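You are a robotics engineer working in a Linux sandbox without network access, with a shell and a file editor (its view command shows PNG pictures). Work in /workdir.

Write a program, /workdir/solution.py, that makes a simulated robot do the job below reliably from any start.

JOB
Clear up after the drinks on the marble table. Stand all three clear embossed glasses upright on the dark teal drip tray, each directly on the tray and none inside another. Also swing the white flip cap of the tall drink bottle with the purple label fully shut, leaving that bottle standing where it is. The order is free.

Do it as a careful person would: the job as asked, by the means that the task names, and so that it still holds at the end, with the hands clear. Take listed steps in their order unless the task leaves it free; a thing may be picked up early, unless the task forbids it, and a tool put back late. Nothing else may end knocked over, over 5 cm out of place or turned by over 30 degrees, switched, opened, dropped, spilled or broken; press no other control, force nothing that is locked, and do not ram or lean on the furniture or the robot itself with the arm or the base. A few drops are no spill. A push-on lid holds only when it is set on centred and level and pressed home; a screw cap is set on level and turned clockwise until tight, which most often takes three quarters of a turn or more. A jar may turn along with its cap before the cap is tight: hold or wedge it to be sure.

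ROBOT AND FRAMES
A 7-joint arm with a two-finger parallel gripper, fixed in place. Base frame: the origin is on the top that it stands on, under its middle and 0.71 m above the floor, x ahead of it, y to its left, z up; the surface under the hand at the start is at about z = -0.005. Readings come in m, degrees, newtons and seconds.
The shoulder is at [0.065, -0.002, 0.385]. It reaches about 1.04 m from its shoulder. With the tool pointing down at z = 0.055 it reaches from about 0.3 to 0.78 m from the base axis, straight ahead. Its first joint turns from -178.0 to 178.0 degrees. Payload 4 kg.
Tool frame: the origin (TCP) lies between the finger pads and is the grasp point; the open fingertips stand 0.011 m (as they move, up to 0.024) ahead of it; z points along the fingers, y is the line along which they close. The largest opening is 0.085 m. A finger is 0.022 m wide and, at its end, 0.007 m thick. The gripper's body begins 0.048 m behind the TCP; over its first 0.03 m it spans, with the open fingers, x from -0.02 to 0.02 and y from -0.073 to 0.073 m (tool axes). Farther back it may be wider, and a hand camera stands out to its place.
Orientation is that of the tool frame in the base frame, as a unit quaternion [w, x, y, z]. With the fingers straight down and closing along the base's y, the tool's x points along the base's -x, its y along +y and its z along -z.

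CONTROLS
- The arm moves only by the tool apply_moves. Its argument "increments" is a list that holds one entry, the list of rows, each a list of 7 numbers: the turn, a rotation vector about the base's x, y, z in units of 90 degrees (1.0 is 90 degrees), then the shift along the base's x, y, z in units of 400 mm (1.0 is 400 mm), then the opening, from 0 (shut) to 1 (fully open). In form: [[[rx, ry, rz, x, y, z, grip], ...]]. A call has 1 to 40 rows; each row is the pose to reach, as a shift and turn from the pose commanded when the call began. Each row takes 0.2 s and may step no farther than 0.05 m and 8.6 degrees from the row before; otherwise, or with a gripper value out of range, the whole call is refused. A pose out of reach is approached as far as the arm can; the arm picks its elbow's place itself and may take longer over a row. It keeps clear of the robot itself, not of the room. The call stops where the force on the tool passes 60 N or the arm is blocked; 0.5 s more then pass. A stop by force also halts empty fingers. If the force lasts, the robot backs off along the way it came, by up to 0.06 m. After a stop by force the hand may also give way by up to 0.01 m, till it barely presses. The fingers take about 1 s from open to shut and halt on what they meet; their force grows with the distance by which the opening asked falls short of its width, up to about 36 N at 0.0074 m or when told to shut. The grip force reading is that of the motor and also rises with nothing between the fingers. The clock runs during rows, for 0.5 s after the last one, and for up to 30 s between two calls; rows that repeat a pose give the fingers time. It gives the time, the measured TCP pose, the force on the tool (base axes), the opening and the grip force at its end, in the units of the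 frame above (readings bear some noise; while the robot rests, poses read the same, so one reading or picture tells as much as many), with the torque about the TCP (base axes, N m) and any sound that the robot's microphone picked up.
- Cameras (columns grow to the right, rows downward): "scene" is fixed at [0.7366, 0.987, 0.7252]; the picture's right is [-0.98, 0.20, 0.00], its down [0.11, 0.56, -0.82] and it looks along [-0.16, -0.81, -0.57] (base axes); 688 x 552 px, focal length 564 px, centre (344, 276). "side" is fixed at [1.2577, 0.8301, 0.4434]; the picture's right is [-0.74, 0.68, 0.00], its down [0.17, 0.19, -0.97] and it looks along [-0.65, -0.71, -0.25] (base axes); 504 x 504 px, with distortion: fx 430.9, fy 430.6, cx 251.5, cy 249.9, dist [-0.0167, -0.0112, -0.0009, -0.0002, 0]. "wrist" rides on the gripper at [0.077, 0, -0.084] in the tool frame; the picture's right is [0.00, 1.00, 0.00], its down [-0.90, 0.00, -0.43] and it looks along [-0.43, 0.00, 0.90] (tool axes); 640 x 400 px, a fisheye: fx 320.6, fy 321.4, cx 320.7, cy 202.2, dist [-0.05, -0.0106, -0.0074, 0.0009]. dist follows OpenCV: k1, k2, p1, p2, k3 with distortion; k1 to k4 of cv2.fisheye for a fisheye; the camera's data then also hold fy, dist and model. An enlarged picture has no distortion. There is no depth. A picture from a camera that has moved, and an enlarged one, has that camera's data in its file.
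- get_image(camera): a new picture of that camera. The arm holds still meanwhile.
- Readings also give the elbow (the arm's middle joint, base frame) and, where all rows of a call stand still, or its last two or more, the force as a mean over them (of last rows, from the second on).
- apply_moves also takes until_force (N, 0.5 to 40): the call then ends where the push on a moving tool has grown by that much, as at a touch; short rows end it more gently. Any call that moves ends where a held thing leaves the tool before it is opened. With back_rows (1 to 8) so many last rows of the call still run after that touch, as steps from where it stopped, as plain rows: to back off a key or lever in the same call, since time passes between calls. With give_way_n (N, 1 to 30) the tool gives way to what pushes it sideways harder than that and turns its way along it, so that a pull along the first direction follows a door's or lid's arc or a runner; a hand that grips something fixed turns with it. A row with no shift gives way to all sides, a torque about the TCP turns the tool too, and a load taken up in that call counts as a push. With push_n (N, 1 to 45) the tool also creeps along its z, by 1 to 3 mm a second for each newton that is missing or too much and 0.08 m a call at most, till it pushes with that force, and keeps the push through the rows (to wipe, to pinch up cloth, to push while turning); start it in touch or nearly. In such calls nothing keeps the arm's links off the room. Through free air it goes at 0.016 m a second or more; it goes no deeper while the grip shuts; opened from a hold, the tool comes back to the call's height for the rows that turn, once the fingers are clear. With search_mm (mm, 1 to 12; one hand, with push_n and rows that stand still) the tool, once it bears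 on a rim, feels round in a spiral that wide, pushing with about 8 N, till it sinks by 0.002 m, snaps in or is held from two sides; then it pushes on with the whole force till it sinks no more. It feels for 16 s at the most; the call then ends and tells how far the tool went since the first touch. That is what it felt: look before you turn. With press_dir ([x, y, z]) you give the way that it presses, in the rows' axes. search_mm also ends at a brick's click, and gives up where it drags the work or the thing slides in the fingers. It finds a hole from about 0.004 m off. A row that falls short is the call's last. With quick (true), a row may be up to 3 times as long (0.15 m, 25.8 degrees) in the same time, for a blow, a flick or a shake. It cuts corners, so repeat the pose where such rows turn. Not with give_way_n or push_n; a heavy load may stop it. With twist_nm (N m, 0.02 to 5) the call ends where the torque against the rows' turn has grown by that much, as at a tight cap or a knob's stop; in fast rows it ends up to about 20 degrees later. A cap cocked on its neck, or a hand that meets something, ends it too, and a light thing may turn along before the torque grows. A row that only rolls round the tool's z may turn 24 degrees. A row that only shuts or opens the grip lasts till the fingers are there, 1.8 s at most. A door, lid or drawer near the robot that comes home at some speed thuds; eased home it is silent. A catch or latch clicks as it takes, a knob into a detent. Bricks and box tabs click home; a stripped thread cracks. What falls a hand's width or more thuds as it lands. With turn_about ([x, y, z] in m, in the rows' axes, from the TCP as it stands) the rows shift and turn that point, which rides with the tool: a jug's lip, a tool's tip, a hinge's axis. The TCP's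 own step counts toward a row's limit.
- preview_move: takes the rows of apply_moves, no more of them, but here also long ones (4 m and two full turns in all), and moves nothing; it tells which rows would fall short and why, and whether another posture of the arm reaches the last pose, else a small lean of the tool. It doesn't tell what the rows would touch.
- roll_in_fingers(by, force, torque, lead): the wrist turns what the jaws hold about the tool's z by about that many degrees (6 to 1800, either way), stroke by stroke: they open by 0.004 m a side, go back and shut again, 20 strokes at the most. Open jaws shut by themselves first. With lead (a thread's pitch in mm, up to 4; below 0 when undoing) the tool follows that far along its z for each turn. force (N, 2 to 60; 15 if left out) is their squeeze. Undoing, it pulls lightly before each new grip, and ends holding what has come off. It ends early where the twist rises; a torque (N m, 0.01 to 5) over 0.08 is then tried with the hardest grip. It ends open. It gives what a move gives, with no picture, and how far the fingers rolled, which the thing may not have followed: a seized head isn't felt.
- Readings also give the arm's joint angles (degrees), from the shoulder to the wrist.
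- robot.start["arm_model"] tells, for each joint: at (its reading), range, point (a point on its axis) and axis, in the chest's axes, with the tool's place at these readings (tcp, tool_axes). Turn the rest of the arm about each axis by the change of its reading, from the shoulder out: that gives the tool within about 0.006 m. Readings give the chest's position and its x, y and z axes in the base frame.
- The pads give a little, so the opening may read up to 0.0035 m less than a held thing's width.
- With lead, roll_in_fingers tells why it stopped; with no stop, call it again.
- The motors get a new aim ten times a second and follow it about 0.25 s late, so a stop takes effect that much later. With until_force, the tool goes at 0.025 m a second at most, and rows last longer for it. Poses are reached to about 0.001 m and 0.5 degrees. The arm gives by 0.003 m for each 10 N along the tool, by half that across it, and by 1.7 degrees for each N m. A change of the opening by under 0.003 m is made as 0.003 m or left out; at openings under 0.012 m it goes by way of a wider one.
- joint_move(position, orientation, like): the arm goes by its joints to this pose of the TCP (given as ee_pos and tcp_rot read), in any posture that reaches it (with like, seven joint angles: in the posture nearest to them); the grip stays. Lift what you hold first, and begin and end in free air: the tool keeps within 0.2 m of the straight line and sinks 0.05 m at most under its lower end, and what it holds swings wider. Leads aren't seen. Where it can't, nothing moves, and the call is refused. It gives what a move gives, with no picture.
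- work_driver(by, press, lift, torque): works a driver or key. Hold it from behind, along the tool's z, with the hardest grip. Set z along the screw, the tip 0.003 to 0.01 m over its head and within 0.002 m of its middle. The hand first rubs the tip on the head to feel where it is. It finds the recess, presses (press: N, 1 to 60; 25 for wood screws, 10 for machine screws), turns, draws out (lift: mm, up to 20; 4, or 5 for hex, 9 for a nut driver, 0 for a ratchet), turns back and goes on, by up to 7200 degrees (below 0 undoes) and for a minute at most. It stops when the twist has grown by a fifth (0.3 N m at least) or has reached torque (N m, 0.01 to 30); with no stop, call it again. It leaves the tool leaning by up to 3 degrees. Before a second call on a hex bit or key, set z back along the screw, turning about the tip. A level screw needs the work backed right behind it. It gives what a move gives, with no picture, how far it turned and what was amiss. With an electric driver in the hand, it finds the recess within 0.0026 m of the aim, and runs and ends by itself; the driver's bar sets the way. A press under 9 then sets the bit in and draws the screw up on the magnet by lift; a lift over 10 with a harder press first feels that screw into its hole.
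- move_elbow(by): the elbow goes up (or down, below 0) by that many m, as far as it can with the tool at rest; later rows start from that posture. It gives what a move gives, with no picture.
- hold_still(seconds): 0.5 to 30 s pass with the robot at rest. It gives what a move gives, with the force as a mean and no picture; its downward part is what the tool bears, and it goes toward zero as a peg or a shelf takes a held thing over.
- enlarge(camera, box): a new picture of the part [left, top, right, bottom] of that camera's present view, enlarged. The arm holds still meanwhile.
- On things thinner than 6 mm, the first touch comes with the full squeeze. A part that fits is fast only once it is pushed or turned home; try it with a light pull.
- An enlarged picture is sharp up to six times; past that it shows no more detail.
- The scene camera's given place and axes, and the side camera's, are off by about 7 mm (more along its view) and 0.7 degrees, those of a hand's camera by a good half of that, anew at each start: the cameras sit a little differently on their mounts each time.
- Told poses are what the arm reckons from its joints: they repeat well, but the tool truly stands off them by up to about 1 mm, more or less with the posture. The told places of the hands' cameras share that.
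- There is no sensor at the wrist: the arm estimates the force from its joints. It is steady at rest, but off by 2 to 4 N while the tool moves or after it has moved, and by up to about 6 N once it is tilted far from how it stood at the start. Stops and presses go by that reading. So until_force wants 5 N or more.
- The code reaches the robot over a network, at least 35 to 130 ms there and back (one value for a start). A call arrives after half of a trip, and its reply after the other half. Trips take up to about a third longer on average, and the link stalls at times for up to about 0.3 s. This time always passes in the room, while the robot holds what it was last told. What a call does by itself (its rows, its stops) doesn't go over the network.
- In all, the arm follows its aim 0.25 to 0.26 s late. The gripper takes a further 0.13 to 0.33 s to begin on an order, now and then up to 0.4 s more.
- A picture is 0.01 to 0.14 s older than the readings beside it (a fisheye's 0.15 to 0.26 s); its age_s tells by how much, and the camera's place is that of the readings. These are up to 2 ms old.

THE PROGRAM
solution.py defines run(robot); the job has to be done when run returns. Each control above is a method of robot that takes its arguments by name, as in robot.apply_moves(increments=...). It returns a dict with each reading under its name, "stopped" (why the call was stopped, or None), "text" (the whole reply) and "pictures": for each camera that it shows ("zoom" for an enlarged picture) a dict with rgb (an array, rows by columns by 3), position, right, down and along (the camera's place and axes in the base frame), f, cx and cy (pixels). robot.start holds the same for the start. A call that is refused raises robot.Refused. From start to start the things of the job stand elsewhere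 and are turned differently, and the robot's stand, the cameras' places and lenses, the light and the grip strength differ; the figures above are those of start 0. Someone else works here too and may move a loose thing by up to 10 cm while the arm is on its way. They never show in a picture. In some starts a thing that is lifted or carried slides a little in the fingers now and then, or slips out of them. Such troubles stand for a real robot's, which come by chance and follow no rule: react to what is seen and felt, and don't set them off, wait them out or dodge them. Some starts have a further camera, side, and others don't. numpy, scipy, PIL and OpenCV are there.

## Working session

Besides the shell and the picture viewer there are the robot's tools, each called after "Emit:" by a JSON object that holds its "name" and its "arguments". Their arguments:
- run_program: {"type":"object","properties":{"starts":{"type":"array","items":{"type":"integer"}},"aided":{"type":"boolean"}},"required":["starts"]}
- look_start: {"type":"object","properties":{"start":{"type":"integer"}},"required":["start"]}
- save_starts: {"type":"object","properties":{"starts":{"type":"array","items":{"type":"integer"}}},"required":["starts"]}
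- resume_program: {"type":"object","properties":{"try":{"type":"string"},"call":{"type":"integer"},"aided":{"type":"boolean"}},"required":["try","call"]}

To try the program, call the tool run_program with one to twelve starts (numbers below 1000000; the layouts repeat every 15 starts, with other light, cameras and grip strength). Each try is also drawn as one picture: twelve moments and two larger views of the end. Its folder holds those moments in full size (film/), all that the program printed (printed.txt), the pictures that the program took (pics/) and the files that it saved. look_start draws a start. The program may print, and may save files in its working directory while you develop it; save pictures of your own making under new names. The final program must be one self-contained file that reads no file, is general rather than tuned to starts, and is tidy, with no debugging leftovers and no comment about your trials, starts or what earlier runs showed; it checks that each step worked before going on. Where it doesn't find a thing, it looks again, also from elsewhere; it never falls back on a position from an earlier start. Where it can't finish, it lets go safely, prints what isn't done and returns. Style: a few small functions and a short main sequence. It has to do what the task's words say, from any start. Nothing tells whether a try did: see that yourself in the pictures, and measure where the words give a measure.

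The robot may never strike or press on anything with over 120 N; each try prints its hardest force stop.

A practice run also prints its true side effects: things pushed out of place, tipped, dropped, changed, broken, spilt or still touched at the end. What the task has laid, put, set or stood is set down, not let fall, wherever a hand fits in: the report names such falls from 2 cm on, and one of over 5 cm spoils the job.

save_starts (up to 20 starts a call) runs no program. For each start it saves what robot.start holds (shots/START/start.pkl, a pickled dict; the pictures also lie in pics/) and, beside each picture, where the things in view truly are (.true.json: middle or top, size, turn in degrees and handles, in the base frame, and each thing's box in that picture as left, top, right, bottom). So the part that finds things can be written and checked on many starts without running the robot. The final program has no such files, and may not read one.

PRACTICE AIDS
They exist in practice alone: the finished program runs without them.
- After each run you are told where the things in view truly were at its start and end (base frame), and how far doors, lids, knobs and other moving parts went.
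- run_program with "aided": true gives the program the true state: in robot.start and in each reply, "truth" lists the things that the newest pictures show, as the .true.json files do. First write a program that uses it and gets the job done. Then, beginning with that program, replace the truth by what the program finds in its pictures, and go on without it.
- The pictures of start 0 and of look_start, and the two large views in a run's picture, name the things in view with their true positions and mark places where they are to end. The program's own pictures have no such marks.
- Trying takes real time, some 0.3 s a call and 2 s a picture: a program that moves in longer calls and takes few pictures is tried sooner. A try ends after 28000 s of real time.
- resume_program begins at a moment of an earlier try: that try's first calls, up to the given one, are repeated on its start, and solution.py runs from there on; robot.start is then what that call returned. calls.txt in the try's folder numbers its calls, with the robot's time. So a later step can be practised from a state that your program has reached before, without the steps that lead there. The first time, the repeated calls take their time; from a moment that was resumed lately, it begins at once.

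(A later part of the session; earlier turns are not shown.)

```bash
cd /workdir && grep -v 'held still\|^   pic' runs/010_start2/trace.txt | sed 's/array//g; s/np.float..//g' | awk '!(/^   [0-9]/ && prev==$2$3$4) {print} {prev=$2$3$4}' | cut -c1-190 | sed -n 17,140p
```

```text
   27.9 [0.5094, -0.0014, 0.4199] F [-2.1, 0.3, 0.8] gap 0.0851 [1, 6, 1, 101, 0, 53, 0]
   28.9 [0.5094, -0.0013, 0.4199] F [-2.2, 0.4, 0.8] gap 0.0851 [1, 6, 1, 101, 0, 53, 0]
   32.1 [0.415, 0.277, 0.4197] F [-0.4, -1.9, 0.9] gap 0.0851 [22, 7, -17, 100, 2, 53, -2]
   33.2 [0.4151, 0.277, 0.4198] F [-0.5, -1.9, 0.9] gap 0.0851 [22, 7, -17, 100, 2, 53, -2]
   35.8 [0.1679, 0.437, 0.421] F [-1.5, -2.3, 0.8] gap 0.0851 [45, 8, -35, 100, 7, 53, -6]
   36.9 [0.1688, 0.4369, 0.4207] F [-1.4, -2.2, 0.7] gap 0.0851 [45, 8, -35, 100, 7, 53, -6]
   38.5 [0.2008, 0.5629, 0.4197] F [0.3, -1.5, -0.1] gap 0.0851 [52, 18, -31, 95, 20, 35, -16]
   39.5 [0.2009, 0.5624, 0.4198] F [-0.1, -1.5, 0.3] gap 0.0851 [52, 18, -31, 96, 20, 35, -16]
   42.6 [0.4641, 0.4155, 0.4201] F [-0.9, -1.3, 0.2] gap 0.0851 [30, 17, -21, 96, 13, 34, -11]
   43.8 [0.464, 0.4157, 0.4201] F [-0.9, -1.2, 0.4] gap 0.0851 [30, 17, -21, 96, 13, 34, -11]
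   46.2 [0.6201, 0.1511, 0.4198] F [-1.9, -0.7, 0.9] gap 0.0851 [6, 16, -11, 96, 6, 33, -4]
   47.2 [0.6199, 0.1517, 0.4196] F [-1.4, -0.5, 1.5] gap 0.0851 [7, 16, -11, 96, 6, 33, -5]
   50.3 [0.62, -0.1516, 0.4203] F [-0.3, 0.3, -0.4] gap 0.0851 [-15, 15, 0, 97, 0, 33, 0]
   51.4 [0.62, -0.1517, 0.4203] F [-0.4, 0.5, -0.5] gap 0.0851 [-15, 15, 0, 97, 0, 33, 0]
   53.7 [0.4662, -0.4145, 0.4203] F [-1.8, 0.7, 2.1] gap 0.0851 [-37, 15, 12, 96, -7, 34, 6]
   54.8 [0.4667, -0.4143, 0.4203] F [-1.3, -0.1, 1.5] gap 0.0851 [-36, 15, 12, 96, -7, 34, 5]
   57.2 [0.1997, -0.5627, 0.4195] F [-2.7, -1.3, 2.0] gap 0.0851 [-60, 16, 22, 98, -15, 34, 13]
   58.3 [0.2005, -0.5627, 0.4199] F [-2.6, -1.2, 2.3] gap 0.0851 [-60, 15, 22, 98, -14, 34, 13]
> fit (([-0.002,  0.002,  0.003,  0.   ]), (2.2419875)) 0.1s
> find_mount_error [-0.001 -0.002  0.004] 0.1s
> find_bottle [ 0.985  0.    -0.005  0.   ] 2.8s
> find_glasses [0.57  0.442] s=0.72 e=1.0 | [0.768 0.218] s=0.71 e=1.0 | [0.902 0.14 ] s=0.61 e=2.0 1.3s
== look_at_cap
   69.3 [0.8851, 0.0466, 0.3105] F [-3.3, -1.0, 1.3] gap 0.0 [16, 61, 21, 36, 2, 57, -37]
   70.4 [0.8846, 0.0466, 0.3113] F [-2.1, -0.1, 0.8] gap 0.0 [16, 60, 20, 37, 2, 56, -36]
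> scan (([ 0.98 ,  0.   , -0.005,  0.   ]), (1.7303369)) 0.0s
> scan (([ 0.977,  0.002, -0.005,  0.   ]), (1.0122917)) 0.0s
> scan (([ 0.98 ,  0.   , -0.005,  4.014]), (1.792498)) 0.0s
> fit (([ 0.979,  0.   , -0.001,  3.99 ]), (1.5710433)) 0.1s
> measure_bottle (([ 0.979,  0.   , -0.001,  3.99 ]), np.False_) 0.1s
   73.0 [0.8859, -0.0471, 0.3115] F [-2.2, 1.0, -0.2] gap 0.0 [-15, 61, -16, 35, -6, 56, 38]
   74.1 [0.886, -0.047, 0.3116] F [-2.1, 0.5, 0.0] gap 0.0 [-15, 61, -16, 36, -6, 56, 37]
> scan (([ 0.981,  0.   , -0.005,  0.   ]), (1.6735098)) 0.0s
> scan (([ 0.973, -0.004, -0.005,  0.   ]), (0.8977338)) 0.0s
> scan (([ 0.981,  0.   , -0.005,  3.979]), (1.7678179)) 0.0s
> fit (([ 0.979, -0.001, -0.001,  3.992]), (1.5087708)) 0.1s
> measure_bottle (([ 0.979, -0.001, -0.001,  3.992]), np.False_) 0.1s
== push_cap
   76.8 [0.9132, -0.055, 0.2622] F [-3.2, 0.9, -1.7] gap 0.0 [7, 58, 18, 57, -5, 22, -15]
   77.9 [0.9134, -0.0548, 0.2622] F [-3.2, 1.0, -1.3] gap 0.0 [7, 58, 18, 57, -5, 23, -15]
> scan (([ 0.979,  0.001, -0.001,  3.992]), (1.6196058)) 0.1s
   80.7 [0.9144, -0.0556, 0.2122] F [-2.4, -0.6, 1.1] gap 0.0 [8, 62, 18, 59, -5, 17, -16]
   81.8 [0.9145, -0.0556, 0.2125] F [-2.4, -0.6, 1.1] gap 0.0 [8, 62, 18, 59, -5, 17, -16]
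> scan (([ 0.979,  0.001, -0.001,  3.992]), (1.75622)) 0.1s
   84.2 [0.9215, -0.0469, 0.2237] F [-2.6, -0.4, 0.9] gap 0.0 [8, 62, 19, 56, -5, 20, -17]
   88.0 [0.9709, 0.0006, 0.247] F [-3.0, -0.1, 0.2] gap 0.0 [10, 70, 22, 34, -5, 35, -21] cap[0.967, -0.015, 0.199, 17.9]
== press_cap
   89.8 [0.9769, 0.0064, 0.2415] F [-3.9, -1.7, 9.4] gap 0.0 [10, 72, 22, 31, -5, 36, -23] cap[0.969, -0.014, 0.199, 5.5]
   96.6 [0.9921, 0.0092, 0.3226] F [-3.1, 0.2, 0.3] gap 0.0 [8, 70, 22, 20, -5, 44, -23] cap[0.967, -0.015, 0.199, -0.0] a touch in row 19; it went on from row 29 heard: click
   98.6 [0.9738, 0.0054, 0.3002] F [-2.5, 0.6, 2.5] gap 0.0 [9, 68, 21, 26, -5, 44, -21]
== look_at_cap
   99.9 [0.8794, 0.0474, 0.3159] F [-2.2, 0.9, 1.3] gap 0.0 [18, 59, 26, 39, -3, 55, -34]
   101.0 [0.8795, 0.0469, 0.3156] F [-2.4, 0.5, 0.7] gap 0.0 [18, 59, 26, 39, -3, 55, -34]
> scan (([ 0.988, -0.004, -0.001,  3.992]), (0.6036046)) 0.0s
> scan (([ 0.979,  0.001, -0.001,  3.992]), (1.5976096)) 0.0s
> fit (([ 0.979,  0.001, -0.001,  3.992]), (1.3403918)) 0.0s
> measure_bottle (([ 0.979,  0.001, -0.001,  3.992]), np.True_) 0.1s
   103.6 [0.8796, -0.0455, 0.3164] F [-1.0, 0.1, -1.6] gap 0.0 [-14, 59, -12, 38, -12, 54, 40]
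   104.9 [0.8799, -0.0471, 0.3159] F [-1.5, 1.2, -0.9] gap 0.0 [-14, 59, -12, 38, -12, 55, 40]
> scan (([ 0.987,  0.003, -0.001,  3.992]), (0.74444324)) 0.0s
> scan (([ 0.979, -0.   , -0.001,  3.992]), (1.7648187)) 0.0s
> fit (([ 0.979, -0.001, -0.001,  3.992]), (1.4401951)) 0.0s
> measure_bottle (([ 0.979, -0.001, -0.001,  3.992]), np.True_) 0.1s
== look_at_tray
   109.7 [0.3358, 0.2053, 0.3215] F [-0.9, -1.3, -0.6] gap 0.0851 [28, 11, -10, 111, 2, 58, -2]
   110.8 [0.336, 0.2053, 0.3216] F [-0.9, -1.2, -0.4] gap 0.0851 [28, 11, -10, 111, 2, 58, -2]
> fit (([ 0.331,  0.202, -0.002,  3.079]), (1.818269)) 0.1s
> measure_tray (([ 0.331,  0.202, -0.002,  3.079]), [([-1.303, -0.311, -0.704])]) 0.1s
> find_glasses  0.1s
> plan_move (([ 0.257,  0.236, -0.002]), 1, (0.0), [(0.0), (0.0)]) 0.0s
== pinch_glass
   114.7 [0.6006, 0.4049, 0.2781] F [-1.3, 0.7, 1.0] gap 0.0319 [33, 60, -7, 32, 2, 89, 4]
   115.8 [0.6006, 0.4049, 0.2787] F [-1.3, 0.8, 0.7] gap 0.0319 [33, 60, -7, 32, 2, 89, 4]
> find_glasses [0.569 0.442] s=0.79 e=1.4 0.0s
   117.3 [0.5944, 0.4138, 0.1387] F [-1.9, -1.4, -0.1] gap 0.0319 [34, 66, -7, 44, 2, 70, 4]
   118.4 [0.5942, 0.4133, 0.1385] F [-1.2, -1.0, 0.0] gap 0.0319 [34, 66, -7, 45, 2, 70, 4]
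> find_glasses [0.57  0.441] s=0.64 e=0.0 0.0s
   121.3 [0.5955, 0.4116, 0.0921] F [-1.1, -0.4, 1.1] gap 0.0319 [34, 69, -6, 47, 2, 64, 4]
   122.7 [0.5954, 0.4118, 0.0921] F [-1.2, -0.3, 1.0] gap 0.0053 [34, 69, -6, 47, 3, 64, 4]
> carry_route (([0.57 , 0.441, 0.04 ]), ([0.257, 0.236, 0.04 ]), (0.379)) 0.1s
   124.0 [0.5945, 0.4115, 0.135] F [1.4, -0.9, -2.3] gap 0.0053 [34, 66, -7, 46, 2, 69, 4] g0[0.569, 0.441, 0.094, 0]
   127.8 [0.2871, 0.2116, 0.1347] F [-1.0, 0.3, -1.7] gap 0.0048 [30, 32, -11, 130, 5, 19, 6] g0[0.256, 0.237, 0.076, 1]
== tray_has_moved
   128.8 [0.2873, 0.2117, 0.1343] F [-1.3, 0.0, -1.8] gap 0.0048 [30, 33, -11, 130, 5, 19, 6]
> fit (([0.33 , 0.202, 0.001, 3.075]), (1.3808811)) 0.1s
> measure_tray (([0.33 , 0.202, 0.001, 3.075]), [([-2.146, -0.366,  2.087])]) 0.1s
== let_go
   131.6 [0.2875, 0.2121, 0.112] F [-0.6, -0.9, -1.2] gap 0.0048 [31, 36, -10, 131, 6, 15, 5] g0[0.256, 0.238, 0.054, 1] stopped in row 10: the force on the tool changed by as much as was as
   132.8 [0.2876, 0.2121, 0.1121] F [-0.3, 0.1, 1.4] gap 0.0199 [32, 36, -9, 131, 6, 14, 5] g0[0.256, 0.237, 0.054, 0]
   134.1 [0.2865, 0.2118, 0.1723] F [-0.4, -1.1, -0.5] gap 0.0199 [29, 26, -13, 129, 4, 26, 6]
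== look_at_tray
   136.1 [0.3369, 0.2065, 0.3252] F [-2.0, -0.4, -0.8] gap 0.0851 [26, 11, -13, 110, 3, 59, -2]
   137.2 [0.3366, 0.2065, 0.3248] F [-1.9, 0.2, -0.5] gap 0.0851 [26, 11, -13, 110, 3, 59, -3]
> fit (([ 0.331,  0.202, -0.002,  3.075]), (1.6032183)) 0.1s
> measure_tray (([ 0.331,  0.202, -0.002,  3.075]), [([-1.36 , -0.184, -0.738])]) 0.1s
> find_glasses [0.253 0.237] s=0.53 e=3.4 0.1s
> plan_move (([ 0.329,  0.172, -0.002]), 1, (0.0), [(-0.8726646259971648), (0.0)]) 0.0s
== pinch_glass
   140.5 [0.7418, 0.1769, 0.2775] F [-2.4, 0.3, 1.1] gap 0.0325 [14, 63, 6, 25, -8, 90, -45]
   141.6 [0.7416, 0.1773, 0.2779] F [-1.6, -0.2, 0.8] gap 0.0325 [14, 63, 6, 25, -8, 89, -45]
> find_glasses [0.768 0.217] s=0.81 e=0.0 0.0s
   143.3 [0.7474, 0.1854, 0.1383] F [-1.5, -1.3, -0.5] gap 0.0325 [15, 69, 6, 37, -9, 72, -44] g1[0.714, 0.197, 0.051, 0]
   144.4 [0.7475, 0.1852, 0.1384] F [-1.4, -1.2, -0.1] gap 0.0325 [15, 69, 6, 37, -9, 71, -44] g1[0.703, 0.194, 0.051, 0]
> find_glasses [0.703 0.195] s=0.49 e=1.0 0.0s
== let_go
   145.3 [0.7474, 0.1852, 0.1383] F [-1.4, -1.1, -0.2] gap 0.0325 [15, 69, 6, 37, -9, 71, -44]
   146.6 [0.747, 0.185, 0.1975] F [0.3, 0.3, 0.4] gap 0.0325 [15, 66, 6, 33, -8, 79, -44]
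== look_for_glass
   149.3 [0.6951, 0.1958, 0.3967] F [-2.1, -0.7, 0.8] gap 0.0851 [16, 40, -2, 52, 1, 72, 0]
   150.4 [0.6952, 0.1958, 0.3969] F [-2.2, -0.5, 0.5] gap 0.0851 [16, 40, -2, 52, 1, 73, 0]
> find_glasses [0.703 0.194] s=0.78 e=0.0 | [0.902 0.139] s=0.73 e=1.0 0.0s
== look_at_tray
   154.0 [0.3364, 0.2052, 0.3255] F [-1.3, -0.7, 0.1] gap 0.0851 [28, 11, -11, 111, 3, 59, -3]
   155.1 [0.3364, 0.2052, 0.3254] F [-1.2, -0.8, 0.0] gap 0.0851 [28, 11, -11, 111, 3, 59, -3]
> fit (([ 0.331,  0.202, -0.002,  3.076]), (1.5955751)) 0.1s
> measure_tray (([ 0.331,  0.202, -0.002,  3.076]), [([-1.32 , -0.221, -1.192])]) 0.1s
> find_glasses [0.253 0.237] s=0.53 e=3.3 0.1s
> plan_move (([ 0.329,  0.172, -0.002]), 1, (0.0), [(0.0), (0.0)]) 0.0s
== pinch_glass
   159.2 [0.7175, 0.1479, 0.2777] F [0.3, -0.2, 1.3] gap 0.0319 [10, 60, -2, 33, -2, 88, 5]
   160.3 [0.7174, 0.148, 0.2776] F [0.3, -0.4, 1.2] gap 0.0319 [10, 60, -2, 33, -2, 88, 5]
> find_glasses [0.702 0.195] s=0.78 e=1.4 0.0s
   162.6 [0.7126, 0.1574, 0.1382] F [0.4, -1.2, 0.8] gap 0.0319 [11, 65, -3, 46, -2, 69, 6]
   163.7 [0.7125, 0.1575, 0.1381] F [0.4, -1.0, 0.7] gap 0.0319 [11, 65, -3, 46, -2, 69, 6]
```

```bash
cd /workdir; cat dev/final.py
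```

```text
"""Shuts the bottle's flip cap and stands the three glasses on the drip tray.

Everything is found with the wrist camera, by matching the things' known shapes to its pictures.
A glass is the point under its middle; the tray and the bottle are [x, y, z, yaw], z being the table's height
and the bottle's yaw pointing at the cap's hinge. A tool pose is [x, y, z, yaw, lean, tilt]: with no lean and tilt
the fingers point down and the camera stands out towards yaw; tilt swings the fingertips that way too.
"""
import itertools
from dataclasses import dataclass, field

import cv2
import numpy as np
from scipy import ndimage, sparse
from scipy.signal import fftconvolve
from scipy.sparse.csgraph import dijkstra
from scipy.spatial.transform import Rotation

DEG = np.pi / 180
UP = np.array([0.0, 0.0, 1.0])
ROUND = np.arange(0, 360, 2) * DEG

# The robot.
SHOULDER = np.array([0.06, 0.0, 0.385])
WRIST_REACH, HAND_LENGTH, UPRIGHT_REACH = (0.255, 0.712), 0.31, 0.66
STAND_MIDDLE, STAND_HALF = np.array([0.03, 0.038]), np.array([0.107, 0.175])
CAMERA_MOUNT = np.array([0.077, 0.0, -0.085])
FULL_GAP, TRAVEL_Z = 0.085, 0.29
OPEN_PAD = [(x, 0.043, z) for x, z in ((0.0113, -0.025), (0.0113, 0.006), (0.008, 0.0093),
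                                       (-0.008, 0.0093), (-0.0113, 0.006), (-0.0113, -0.025))]
SHUT_FINGERTIPS = np.array([[x, y * side, z] for x in (-0.011, 0.011) for side in (-1, 1)
                            for y, z in ((0.0055, 0.024), (0.0115, 0.013))])

# The glasses and the tray.
GLASS_HEIGHT, GLASS_RADIUS, RIM_RADIUS = 0.104, 0.0415, 0.04
PINCH_HEIGHT, PINCH_RADIUS, WALL_LEAN = 0.094, 0.0385, 4 * DEG
TRAY_QUARTER = np.array([(0.125, 0), (0.125, 0.055), (0.121, 0.067), (0.112, 0.0755),
                         (0.1, 0.079), (0.081, 0.079), (0.081, 0.09)])
TRAY_EDGE_HEIGHT = 0.012
SLOTS = np.array([[-0.076, -0.03, 0], [0, 0.03, 0], [0.076, -0.03, 0]])
SLOT_PLAY = 0.008

# The bottle. Rings are (radius, height, sense); label bands are (height, (log red/green, log green/blue)).
BOTTLE_RADIUS, CAP_DEPTH, CAP_SWING = 0.0345, 0.0155, 128 * DEG
HINGE = np.array([0.0198, 0.0, 0.1997])
NECK_RINGS = [(0.0143, 0.2125, -1), (0.0125, 0.2125, 1), (0.0178, 0.1935, -1)]
CAP_RINGS = [(0.017, 0.2, 1), (0.0145, 0.2, 1), (0.017, 0.214, 1)]
CAPPED_RINGS = [(0.0168, 0.215, -1), (0.0178, 0.193, -1)]
CREAM, PURPLE, ORANGE = (0.07, 0.08), (0.36, -0.12), (0.17, 0.16)
LABEL_BANDS = [(0.022, CREAM), (0.047, ORANGE), (0.07, CREAM), (0.085, CREAM),
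               (0.107, PURPLE), (0.122, PURPLE), (0.143, CREAM), (0.158, CREAM)]


# ---------------------------------------------------------------- geometry

def norm(v):
    return np.linalg.norm(v, axis=-1)


def heading(angle):
    return np.stack([np.cos(angle), np.sin(angle), np.zeros_like(angle)], -1)


def bearing(p, origin=SHOULDER):
    return np.arctan2(p[..., 1] - origin[..., 1], p[..., 0] - origin[..., 0])


def apart(a, b):
    """Distance as seen from above."""
    return norm(a[..., :2] - b[..., :2])


def nearest(points, things):
    """Distance, as seen from above, to the nearest of the things."""
    return np.min([apart(points, thing) for thing in things], axis=0, initial=np.inf)


def at_height(p, z):
    return np.concatenate([p[..., :2], np.full_like(p[..., :1], z)], -1)


def plane(middle, half, step):
    """A level grid of points; half is its half width, or its half widths in x and y."""
    ticks = [np.arange(-h, h + step / 2, step) for h in np.broadcast_to(half, 2)]
    return middle[:3] + np.stack(np.meshgrid(*ticks, 0, indexing="ij"), -1)[:, :, 0]


def polyline(corners, count):
    length = np.r_[0, np.cumsum(norm(np.diff(corners, axis=0)))]
    return np.array([np.interp(np.linspace(0, length[-1], count), length, c) for c in np.transpose(corners)]).T


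def circles(rings):
    return np.array([radius * heading(sense * ROUND[::5]) + z * UP for radius, z, sense in rings])


def placed(points, poses):
    """Where a thing's own points are when it stands at [x, y, z, yaw]."""
    origin, yaw = poses[..., None, :3], poses[..., None, 3]
    return origin + points[..., :1] * heading(yaw) + points[..., 1:2] * heading(yaw + 90 * DEG) + points[..., 2:] * UP


def turn_of(pose):
    yaw, lean, tilt = pose[3:]
    return Rotation.from_euler("ZXY", [yaw, lean, -tilt]) * Rotation.from_euler("x", np.pi)


def shifted(pose, shift):
    return pose + np.r_[shift, 0, 0, 0]


def reachable(pose):
    wrist = pose[:3] - HAND_LENGTH * turn_of(pose).apply(UP)
    return WRIST_REACH[0] < norm(wrist - SHOULDER) < WRIST_REACH[1]


AREA_MIDDLE, AREA_HALF, CELL = np.array([0.5, 0.0, -0.005]), (0.62, 1.0), 0.005
GRID = plane(AREA_MIDDLE, AREA_HALF, CELL)
TRAY_HALF = np.r_[TRAY_QUARTER, TRAY_QUARTER[::-1] * [-1, 1]]
TRAY_EDGE = at_height(polyline(np.r_[TRAY_HALF, -TRAY_HALF[1:]], 160), TRAY_EDGE_HEIGHT)


def cell_of(p):
    return tuple(np.clip(np.round((p - GRID[0, 0])[:2] / CELL).astype(int), 0, np.array(GRID.shape[:2]) - 1))


# ---------------------------------------------------------------- pictures

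def sample(image, pixels):
    """The image's values at the pixels, NaN outside it."""
    rows = pixels.reshape(-1, pixels.shape[-2], 2).astype(np.float32)
    values = cv2.remap(image, rows, None, cv2.INTER_LINEAR, borderValue=[np.nan] * 4)
    return values.reshape(pixels.shape[:-1] + image.shape[2:])


class View:
    """A picture's log brightness (shade) and colour relative to grey (tint), with its camera."""

    def __init__(self, picture, mount_error):
        self.picture = picture
        self.axes = np.array([picture["right"], picture["down"], picture["along"]])
        self.place = picture["position"] + mount_error @ self.axes
        rgb = picture["rgb"].astype(np.float32)
        self.shade = cv2.GaussianBlur(np.log(rgb.mean(-1) + 8), (0, 0), 0.8)
        self.tint = -np.diff(np.log(cv2.GaussianBlur(rgb, (0, 0), 1.2) + 4))
        self.tint -= np.median(self.tint[self.shade >= np.median(self.shade)], axis=0)

    def pixels(self, points):
        lens = self.picture
        x, y, z = np.moveaxis((points - self.place) @ self.axes.T, -1, 0)
        if lens.get("model") == "fisheye":
            off_axis = np.hypot(x, y) + 1e-9
            angle = np.minimum(np.arctan2(off_axis, z), 1.3)
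            scale = angle * np.polyval([*lens["dist"][::-1], 1], angle ** 2) / off_axis
        else:
            scale = 1 / np.maximum(z, 1e-3)
        return np.stack([lens["cx"] + lens["f"] * x * scale, lens["cy"] + lens.get("fy", lens["f"]) * y * scale], -1)

    def hide_open_fingers(self):
        row, column = np.indices(self.shade.shape)
        out, down = abs(column - self.picture["cx"]), row - self.picture["cy"]
        hidden = (np.hypot(out, down) > 312) | (row > np.interp(out, [70, 85, 170, 260], [345, 230, 230, 325]))
        self.shade[hidden] = self.tint[hidden] = np.nan


def contrast(views, curves, width, soft=0.1, signed=True):
    """The mean step in brightness across each set of curves in space, taken at width to either side.

    If signed, a step counts as positive where a curve that runs anticlockwise is darker inside.
    """
    total = 0
    for view in views:
        pixels = view.pixels(curves)
        along = np.gradient(pixels, axis=-2)
        across = along[..., ::-1] * [-1, 1] / (norm(along)[..., None] + 1e-9)
        across *= width * view.picture["f"] / norm(curves[0, 0, 0] - view.place)
        step = np.nan_to_num(sample(view.shade, pixels + across) - sample(view.shade, pixels - across))
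        total += np.arcsinh((step if signed else abs(step)) / soft).mean((1, 2))
    return total / len(views)


def scan(views, curves, poses, signed=True):
    """Of these poses for a thing made of the curves, the one with the most contrast, and that contrast."""
    scores = contrast(views, placed(curves, poses[:, None]), 0.001, signed=signed)
    return poses[scores.argmax()], scores.max()


def fit(views, curves, pose, spread, widths, **scoring):
    """Like scan, but homes in on the best pose from a rough one, with ever narrower widths."""
    random = np.random.default_rng(0)
    scatter = np.diag(np.square(spread))
    for width in np.geomspace(*widths, 14):
        poses = random.multivariate_normal(pose, scatter, 300)
        scores = contrast(views, placed(curves, poses[:, None]), width, **scoring)
        best = poses[np.argsort(-scores)[:20]]
        scatter = 0.3 * scatter + 0.7 * (best - pose).T @ (best - pose) / len(best)
        pose = best.mean(0)
    return pose, scores.max()


def match(features, step, outline, expected):
    """How well a grid of complex features agrees with those expected along an outline centred on each cell."""
    cells = np.round(outline[:, :2] / step).astype(int)
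    half = abs(cells).max()
    kernel = np.zeros((2 * half + 1, 2 * half + 1), np.complex64)
    np.add.at(kernel, tuple((half - cells).T), np.conj(expected) / len(expected))
    return fftconvolve(features, kernel, "same").real


def saturated(features, soft):
    features = np.nan_to_num(features)
    return features / (abs(features) + soft)


# ---------------------------------------------------------------- finding things

def find_mount_error(views, place, turn):
    """How far the camera sits from its told place, judged by the open pads; place and turn go with views[-1]."""
    steady = View(views[-1].picture, np.zeros(3))
    steady.shade = np.mean([view.shade for view in views], axis=0)
    pad = polyline(OPEN_PAD, 50)
    pads = place + np.array([pad, pad * [-1, -1, 1]]) @ turn.as_matrix().T
    seeming_shift, _ = fit([steady], pads, np.zeros(4), [0.006, 0.006, 0.008, 0], (0.004, 0.0003))
    return -steady.axes @ seeming_shift[:3]


def rim_map(view, points, step):
    """How much each point looks like the middle of a glass's rim, which shows as a thin dark ring."""
    shade, blur = sample(view.shade, view.pixels(points)), 0.0016 / step
    xx, yy, xy = (ndimage.gaussian_filter(shade, blur, order) for order in ((2, 0), (0, 2), (1, 1)))
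    lines = saturated((xx - yy + 2j * xy) * blur ** 2, 0.03)
    return match(lines, step, RIM_RADIUS * heading(ROUND), np.exp(2j * ROUND))


def find_glasses(views, middle, half, step):
    """Up to three upright glasses in an area."""
    feet = plane(middle, half, step)
    maps = np.array([rim_map(view, feet + GLASS_HEIGHT * UP, step) for view in views])
    two_best = np.sort(ndimage.maximum_filter(maps, (1, 7, 7)), axis=0)[-2:].mean(0)
    scores, found = (maps.max(0) + two_best) / 2, []
    while len(found) < 3 and scores.max() > 0.4:
        found.append(feet.reshape(-1, 3)[scores.argmax()])
        scores[apart(feet, found[-1]) < 0.07] = 0
    return found


def find_tray(views, middle, half):
    """The tray's rough pose, by its dark outline on the table, or None."""
    points, edges, seen = plane(middle, half, CELL), 0, 0.3
    for view in views:
        shade = sample(view.shade, view.pixels(points + TRAY_EDGE_HEIGHT * UP))
        x, y = (ndimage.gaussian_filter(shade, 0.8, order, radius=2) for order in ((1, 0), (0, 1)))
        edges, seen = edges + saturated(x + 1j * y, 0.1), seen + np.isfinite(x)
    options = []
    for yaw in np.arange(0, 180, 4) * DEG:
        outline = placed(TRAY_EDGE, np.array([0, 0, 0, yaw]))
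        outward = np.gradient(outline, axis=0) @ [-1j, 1, 0]
        scores = match(edges / seen, CELL, outline, outward / abs(outward))
        options.append((scores.max(), *points.reshape(-1, 3)[scores.argmax()], yaw))
    score, *tray = max(options)
    return np.array(tray) if score > 0.2 else None


def measure_tray(views, near):
    """The tray's exact pose in close views, or None."""
    rough = find_tray(views, near, 0.3)
    if rough is None:
        return None
    tray, score = fit(views, TRAY_EDGE, rough, [0.004, 0.004, 0.004, 0.04], (0.006, 0.002), soft=0.3)
    return tray if score > 0.55 else None


def label_map(view):
    """How much the colours over each cell of the grid are those of the bottle's label."""
    facing, likeness = bearing(view.place, GRID), []
    for turn in (-0.6, 0, 0.6):
        wall = GRID + BOTTLE_RADIUS * heading(facing + turn)
        for z, colour in LABEL_BANDS:
            miss = norm(sample(view.tint, view.pixels(wall + z * UP)) - colour) / (0.55 * norm(colour))
            likeness.append(np.nan_to_num(np.exp(-miss ** 2)))
    return ndimage.maximum_filter(np.mean(likeness, axis=0), 2)


def find_bottle(views):
    """The bottle's rough place, or None."""
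    scores = np.sort([label_map(view) for view in views], axis=0)[-3:].mean(0)
    return np.r_[GRID.reshape(-1, 3)[scores.argmax()], 0] if scores.max() > 0.4 else None


def bottle_curves(cap_down):
    """The edges of the bottle's white top."""
    if cap_down:
        return circles(CAPPED_RINGS)
    cap = HINGE + (circles(CAP_RINGS) - HINGE) @ Rotation.from_euler("y", CAP_SWING).as_matrix().T
    return np.r_[circles(NECK_RINGS), cap]


def poses_round(pose):
    spots = plane(pose, 0.03, 0.001).reshape(-1, 3)
    return np.c_[spots, np.full(len(spots), pose[3])]


def measure_bottle(views, near):
    """The bottle's exact pose in a close view, or None, and whether its cap is down."""
    bare, bare_score = scan(views, circles(NECK_RINGS), poses_round(near))
    capped, capped_score = scan(views, circles(CAPPED_RINGS), poses_round(near))
    cap_down = bare_score < 0.65 * capped_score
    if (capped_score if cap_down else bare_score) < 1:
        return None, False
    curves = bottle_curves(cap_down)
    rough = capped if cap_down else scan(views, curves, bare + ROUND[:, None] * [0, 0, 0, 1], signed=False)[0]
    spread = [0.0015, 0.0015, 0, 0] if cap_down else [0.0015, 0.0015, 0.003, 0.04]
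    return fit(views, curves, rough, spread, (0.001, 0.0004), signed=False)[0], cap_down


def find_clutter(views):
    """The cells of the grid that look like bare, grey table in none of the views."""
    busy = [sample(norm(view.tint) + 3 * np.hypot(*np.gradient(view.shade)), view.pixels(GRID)) for view in views]
    return np.fmin.reduce(ndimage.gaussian_filter(busy, (0, 1.5, 1.5), truncate=2)) > 0.1


# ---------------------------------------------------------------- the arm

class Blocked(Exception):
    """The arm was stopped on a way that should have been free."""


class Arm:
    def __init__(self, robot):
        self.robot, self.reading = robot, robot.start
        self.gap, self.mount_error = FULL_GAP, np.zeros(3)

    @property
    def turn(self):
        return Rotation.from_quat(np.roll(self.reading["tcp_rot"], -1))

    @property
    def pose(self):
        """The tool's pose, its yaw counted the way round that the last joint has gone."""
        place = np.array(self.reading["ee_pos"])
        yaw, lean, tilt = (self.turn * Rotation.from_euler("x", np.pi)).as_euler("ZXY")
        roll = (yaw - bearing(place) + np.pi) % (2 * np.pi) - np.pi
        if abs(roll) > 150 * DEG and roll * self.reading["joint angles"][6] < 0:
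            roll -= 2 * np.pi * np.sign(roll)
        return np.array([*place, bearing(place) + roll, lean, -tilt])
< truncated lines 346-406 >
... radius of middle."""
        self.glasses = seen + [g for g in self.glasses if apart(g, middle) > radius and nearest(g, seen) > 0.06]

    def room(self, points, glasses):
        """The free distance from the points to the robot's stand, the bottle and these glasses."""
        stand = norm(np.maximum(abs(points[..., :2] - STAND_MIDDLE) - STAND_HALF, 0))
        things = glasses if self.bottle is None else [*glasses, self.bottle]
        return np.minimum(stand, nearest(points, things) - GLASS_RADIUS)


def view_pose(point, distance, roll=0, least_tilt=0):
    """A pose from which the camera sees the point, clear of the fingers."""
    for tilt in np.arange(least_tilt, 70, 5) * DEG:
        pose = np.array([*point, bearing(point) + roll * DEG, 0, tilt])
        pose[:3] -= turn_of(pose).apply(CAMERA_MOUNT + distance * np.array([-0.2, 0, 0.98]))
        if reachable(pose):
            break
    return pose


def survey_poses(start, attempt):
    """Three sweeps round the base, from near to far; each attempt looks from other places."""
    way = 1 if bearing(start) < 0 else -1
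    for radius, tilt, count in ((0.32, 0, 5), (0.45, 20, 5), (0.58, 35, 6)):
        for angle in way * np.linspace(-76, 76, count + attempt % 2) * DEG:
            place = at_height(SHOULDER + radius * heading(angle), 0.42 - 0.015 * attempt)
            yield np.array([*place, angle, 0, tilt * DEG])
        way = -way


def survey(arm, scene, attempt):
    """Looks over the whole table, calibrates the camera's mount, and finds everything roughly."""
    arm.gap, views = FULL_GAP, []
    for pose in survey_poses(arm.pose, attempt):
        arm.travel(pose)
        views.append(arm.look())
    arm.mount_error = find_mount_error(views, arm.pose[:3], arm.turn)
    views = [View(view.picture, arm.mount_error) for view in views]
    for view in views:
        view.hide_open_fingers()
    scene.tray = find_tray(views, AREA_MIDDLE, AREA_HALF)
    bottle = find_bottle(views)
    if bottle is None or scene.bottle is None or apart(bottle, scene.bottle) > 0.025:
        scene.bottle = bottle
    scene.glasses = find_glasses(views, AREA_MIDDLE, AREA_HALF, 0.002)
    clutter = find_clutter(views) & (nearest(GRID, scene.glasses) > 0.06)
    if scene.tray is not None:
        clutter &= nearest(GRID, placed(0.55 * TRAY_EDGE[::4], scene.tray)) > 0.085
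    scene.clutter_room = ndimage.distance_transform_edt(~clutter) * CELL


def look_at_tray(arm, scene):
    """Measures the tray and the glasses on it, from more sides if they aren't as expected; tells if it was seen."""
    arm.gap, views = FULL_GAP, []
    for roll in (0, 50, -50):
        arm.travel(view_pose(scene.tray[:3], 0.42, roll))
        latest = arm.look_closely(scene.tray[:3] + 0.05 * UP, 150)
        tray = measure_tray(latest, scene.tray)
        if tray is None:
            continue
        centred, scene.tray, views = apart(tray, scene.tray) < 0.025, tray, views + latest
        seen = find_glasses(views, tray, 0.25, 0.001)
        if centred and all(nearest(g, seen) < 0.02 for g in scene.glasses if apart(g, tray) < 0.11):
            break
    if views:
        scene.note_glasses(seen, scene.tray, 0.11)
    return bool(views)


def look_for_glass(arm, scene, place):
    """Looks from above for a glass that has gone astray near this place."""
    arm.gap = FULL_GAP
    arm.travel(view_pose(place + GLASS_HEIGHT * UP, 0.4))
    scene.note_glasses(find_glasses([arm.look()], place, 0.25, 0.001), place, 0.12)


def look_at_cap(arm, near):
    """The bottle's pose, once looks from two sides agree on it, or None, and whether its cap is down."""
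    neck, looks = near[:3] + 0.21 * UP, []
    for roll, tilt in ((-25, 35), (25, 35), (0, 50), (-50, 25)):
        arm.travel(view_pose(neck, 0.24, roll, tilt))
        bottle, cap_down = measure_bottle(arm.look_closely(neck, 120)[1:], near)
        if bottle is None:
            continue
        for before, was_down in looks:
            if was_down == cap_down and norm(placed(HINGE, before) - placed(HINGE, bottle)) < 0.006:
                return np.r_[(before[:3] + bottle[:3]) / 2, bottle[3]], cap_down
        looks.append((bottle, cap_down))
    return None, False


# ---------------------------------------------------------------- the cap

def pushing_pose(bottle):
    """The pose at the hinge whose turn reaches all along the cap's swing and keeps the hand behind the cap."""
    out, options = heading(bottle[3]), []
    for roll, tilt in itertools.product(np.arange(-90, 91, 5) * DEG, np.arange(0, 76, 5) * DEG):
        pose = np.array([*placed(HINGE, bottle)[0], bearing(bottle) + roll, 0, tilt])
        fingers = turn_of(pose).apply(UP)
        short = sum(not reachable(shifted(pose, ahead * out + above * UP - 0.015 * fingers))
                    for ahead, above in ((0.06, 0.02), (0.06, 0.07), (-0.025, 0.06)))
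        options.append((short, 4 * max(0, fingers @ out) + tilt + 0.3 * abs(heading(pose[3]) @ out), *pose))
    return np.array(min(options)[2:])


def swing_poses(bottle):
    """Poses that take the shut fingertips from behind the open cap along its arc, till it lies on the neck."""
    pose, out = pushing_pose(bottle), heading(bottle[3])
    tips = turn_of(pose).apply(SHUT_FINGERTIPS)
    for degrees in (150, 128, 110, 90, 75, 60, 45, 30, 18, 6):
        lever = np.interp(degrees, [60, 90, 110, 128, 150], [0.029, 0.031, 0.034, 0.038, 0.046])
        cos, sin = np.cos(degrees * DEG), np.sin(degrees * DEG)
        along, face = sin * UP - cos * out, cos * UP + sin * out
        touching = np.average(tips, axis=0, weights=np.exp(-tips @ (face if degrees < 90 else out) / 0.002))
        yield shifted(pose, lever * along + CAP_DEPTH * face - touching)


def press_cap(arm, on_cap):
    """Presses the lowered cap, harder each time, as long as the fingers bear on it; tells whether it clicked."""
    # The arm yields outward under load, so the stroke aims a little inward to keep the push upright.
    way = -UP - 0.15 * heading(bearing(on_cap))
    stroke = [*np.linspace(0.0025, 0.07, 28), 0.06, 0.045, 0.03, 0.015, 0, -0.015]
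    for force in (25, 33, 40):
        arm.move(on_cap, shifted(on_cap, -0.009 * UP), speed=0.015)
        if abs(arm.pose[2] - on_cap[2]) > 0.006:
            break
        arm.rows([shifted(arm.pose, depth * way) for depth in stroke], until_force=force, back_rows=6)
        if "click" in arm.reading["text"]:
            return True
        arm.move(shifted(on_cap, 0.01 * UP), speed=0.1)
    return False


def push_cap(arm, bottle, cap_down):
    """Swings the cap over and presses it home, unless the bottle has moved; tells whether it clicked."""
    behind, *swing, on_cap = swing_poses(bottle)
    arm.travel(shifted(behind, 0.05 * UP))
    for pose in (behind, swing[0]):
        seen, _ = scan([arm.look()], bottle_curves(cap_down), poses_round(bottle), signed=False)
        if apart(seen, bottle) > 0.006:
            return False
        arm.move(pose, speed=0.025)
    clicked = arm.move(*swing[1:], speed=0.025) and press_cap(arm, on_cap)
    arm.move(shifted(on_cap, 0.06 * UP), speed=0.06)
    return clicked


def shut_cap(arm, scene):
    """Tells whether the cap has clicked and is seen down on the standing bottle."""
    arm.gap = 0
    for _ in range(4 if scene.bottle is not None else 0):
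        bottle, cap_down = look_at_cap(arm, scene.bottle)
        if bottle is None:
            break
        scene.bottle = bottle
        if cap_down and scene.cap_clicked:
            return True
        scene.cap_clicked = push_cap(arm, bottle, cap_down)
    return False


# ---------------------------------------------------------------- the glasses

def pinch_pose(glass, side, tilt, roll):
    """The pose that has the glass's wall between the pads, with the glass to the given side of the hand."""
    yaw = bearing(glass) + roll
    place = glass - side * PINCH_RADIUS * heading(yaw + 90 * DEG) + (PINCH_HEIGHT + 0.011 * np.sin(tilt)) * UP
    return np.array([*place, yaw, side * WALL_LEAN, tilt])


def best_roll(scene, others, glass, side, tilt):
    """The cost and the roll of the pinch that leaves the outer finger and the camera the most room."""
    options = [(np.inf, 0)]
    for roll in np.arange(-100, 101, 10) * DEG:
        pose = pinch_pose(glass, side, tilt, roll)
        if reachable(pose) and reachable(shifted(pose, 0.13 * UP)):
            finger, camera = glass + 1.5 * (pose[:3] - glass), pose[:3] + turn_of(pose).apply(CAMERA_MOUNT)
            lack = [0.04 - scene.room(finger, others), 0.08 - scene.room(camera, []),
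                    0.06 - scene.clutter_room[cell_of(camera)]]
            options.append((np.maximum(lack, 0) @ [200, 100, 25] + roll ** 2, roll))
    return min(options)


def plan_move(scene, others, glass, slot):
    """Goal, side, tilt and the rolls at both ends. A glass beyond an upright hand's reach is only fetched nearer."""
    tilt = min(np.array([0, 15, 25, 35, 45, 55]) * DEG,
               key=lambda t: max(4, min(best_roll(scene, others, glass, side, t)[0] for side in (1, -1))))
    goal = slot
    if tilt and apart(glass, SHOULDER) > UPRIGHT_REACH:
        room = np.minimum.reduce([scene.room(GRID, others), scene.clutter_room, apart(GRID, scene.tray) - 0.11])
        lack = np.maximum(0.09 - room, 0) + np.maximum(apart(GRID, SHOULDER) - UPRIGHT_REACH, 0)
        goal = GRID.reshape(-1, 3)[np.argmin(30 * lack + apart(GRID, glass) + 0.7 * apart(GRID, slot))]
    plans = {side: [best_roll(scene, others, end, side, tilt) for end in (glass, goal)] for side in (1, -1)}
    side = min(plans, key=lambda s: sum(cost for cost, _ in plans[s]))
    return goal, side, tilt, [roll for _, roll in plans[side]]


def carry_route(scene, others, start, goal):
    """The way for a held glass: just above the table and round the other things, or over them if there is no gap."""
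    room = scene.room(GRID, others) - GLASS_RADIUS
    tight = room < min(0.003, room[cell_of(start)], room[cell_of(goal)])
    cost = 1 + 1000 * tight + 30 * np.clip(1 - room / 0.04, 0, 1) ** 2
    cost += 60 * np.maximum(1 - scene.clutter_room / 0.07, 0) ** 2 + 300 * np.maximum(0.3 - apart(GRID, SHOULDER), 0)
    steps = np.array([step for step in itertools.product(range(-2, 3), repeat=2) if np.gcd(*step) == 1])
    graph = sparse.diags(list(norm(steps)), steps @ [cost.shape[1], 1], (cost.size,) * 2) @ sparse.diags(cost.ravel())
    first, last = (np.ravel_multi_index(cell_of(end), cost.shape) for end in (start, goal))
    onward, cells = dijkstra(graph.tocsr(), indices=last, return_predecessors=True)[1], [first]
    while cells[-1] != last:
        cells.append(onward[cells[-1]])
    lift = 0.13 if tight.ravel()[cells].any() else 0.042
    return at_height(np.array([start, *GRID.reshape(-1, 3)[cells[1:-1]], goal]), start[2] + lift)


def pinch_glass(arm, scene, glass, side, tilt, roll):
    """Comes down on the glass, looking anew on the way, and pinches its wall; gives its place if it is held."""
    arm.gap = 0.032
    over_rim = shifted(pinch_pose(glass, side, tilt, roll), 0.046 * UP)
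    arm.travel(shifted(over_rim, -0.14 * turn_of(over_rim).apply(UP)))
    for play, height, guard in ((0.02, 0.046, {}), (0.008, 0, {"until_force": 8})):
        seen = find_glasses([arm.look()], glass, 0.18, 0.001)
        scene.note_glasses(seen, glass, 0.02)
        if nearest(glass, seen) > play:
            return None
        glass = seen[np.argmin(apart(np.array(seen), glass))]
        if not arm.move(shifted(pinch_pose(glass, side, tilt, roll), height * UP), **guard):
            return None
    arm.jaws(0)
    return glass if arm.holding else None


def let_go(arm, scene):
    """Lowers a held glass till it stands, opens the fingers a little and lifts them clear."""
    if arm.holding:
        drop = arm.pose[2] - scene.tray[2] - PINCH_HEIGHT + 0.005
        arm.move(shifted(arm.pose, -drop * UP), speed=0.015, until_force=6)
    arm.jaws(max(arm.gap, 0.02))
    arm.move(shifted(arm.pose, 0.06 * UP), speed=0.1)


def move_glass(arm, scene, glass, slot):
    """One go at taking a glass to its slot; if that is cut short, it looks where the glass now is."""
    others = [g for g in scene.glasses if apart(g, glass) > 0]
    goal, side, tilt, rolls = plan_move(scene, others, glass, slot)
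    held, arrived = pinch_glass(arm, scene, at_height(glass, scene.tray[2]), side, tilt, rolls[0]), False
    if held is not None:
        scene.note_glasses([], held, 0.02)
        route = carry_route(scene, scene.glasses, held, goal)
        way = [pinch_pose(p, side, tilt, roll) for p, roll in zip(route, np.linspace(*rolls, len(route)))]
        arrived = arm.move(way[0], speed=0.08) and arm.holding and arm.move(*way, speed=0.12) and arm.holding
        if arrived and goal is slot and tray_has_moved(arm, scene):
            arm.move(*way[::-1], speed=0.12)
        glass = at_height(arm.pose[:3] + side * PINCH_RADIUS * heading(arm.pose[3] + 90 * DEG), scene.tray[2])
        scene.glasses.append(glass)
    let_go(arm, scene)
    if not arrived:
        look_for_glass(arm, scene, glass)


def tray_has_moved(arm, scene):
    tray = measure_tray([arm.look()], scene.tray)
    return tray is not None and apart(tray, scene.tray) > 0.015


def tray_slots(scene):
    """Of the two ways to stand three glasses in a zigzag, the one already begun, else the one farther from the base."""
    return max((placed(SLOTS, scene.tray + [0, 0, 0, turn]) for turn in (0, np.pi)),
               key=lambda slots: np.sum(nearest(slots, scene.glasses) < 0.02) + apart(slots, SHOULDER).min())


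def load_tray(arm, scene):
    """Moves glasses, the nearest first; tells whether three are seen standing in the tray's slots."""
    for _ in range(12):
        if scene.tray is None or not look_at_tray(arm, scene) or len(scene.glasses) < 3:
            break
        slots = tray_slots(scene)
        free = slots[nearest(slots, scene.glasses) > SLOT_PLAY]
        if not len(free):
            return True
        glass = min((g for g in scene.glasses if nearest(g, slots) > SLOT_PLAY), key=lambda g: apart(g, scene.tray))
        others = [g for g in scene.glasses if g is not glass]
        move_glass(arm, scene, glass, max(free, key=lambda s: (min(nearest(s, others), 0.088), apart(s, glass))))
    return False


# ---------------------------------------------------------------- the job

def run(robot):
    arm, scene = Arm(robot), Scene()
    jobs = {shut_cap: "shutting the bottle's flip cap", load_tray: "standing all three glasses on the tray"}
    for attempt in range(4):
        try:
            survey(arm, scene, attempt)
            for job in list(jobs):
                if job(arm, scene):
                    del jobs[job]
        except (Blocked, robot.Refused) as trouble:
            print("Interrupted:", trouble)
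            let_go(arm, scene)
        if not jobs:
            return
    print("Not done:", " and ".join(jobs.values()))
```

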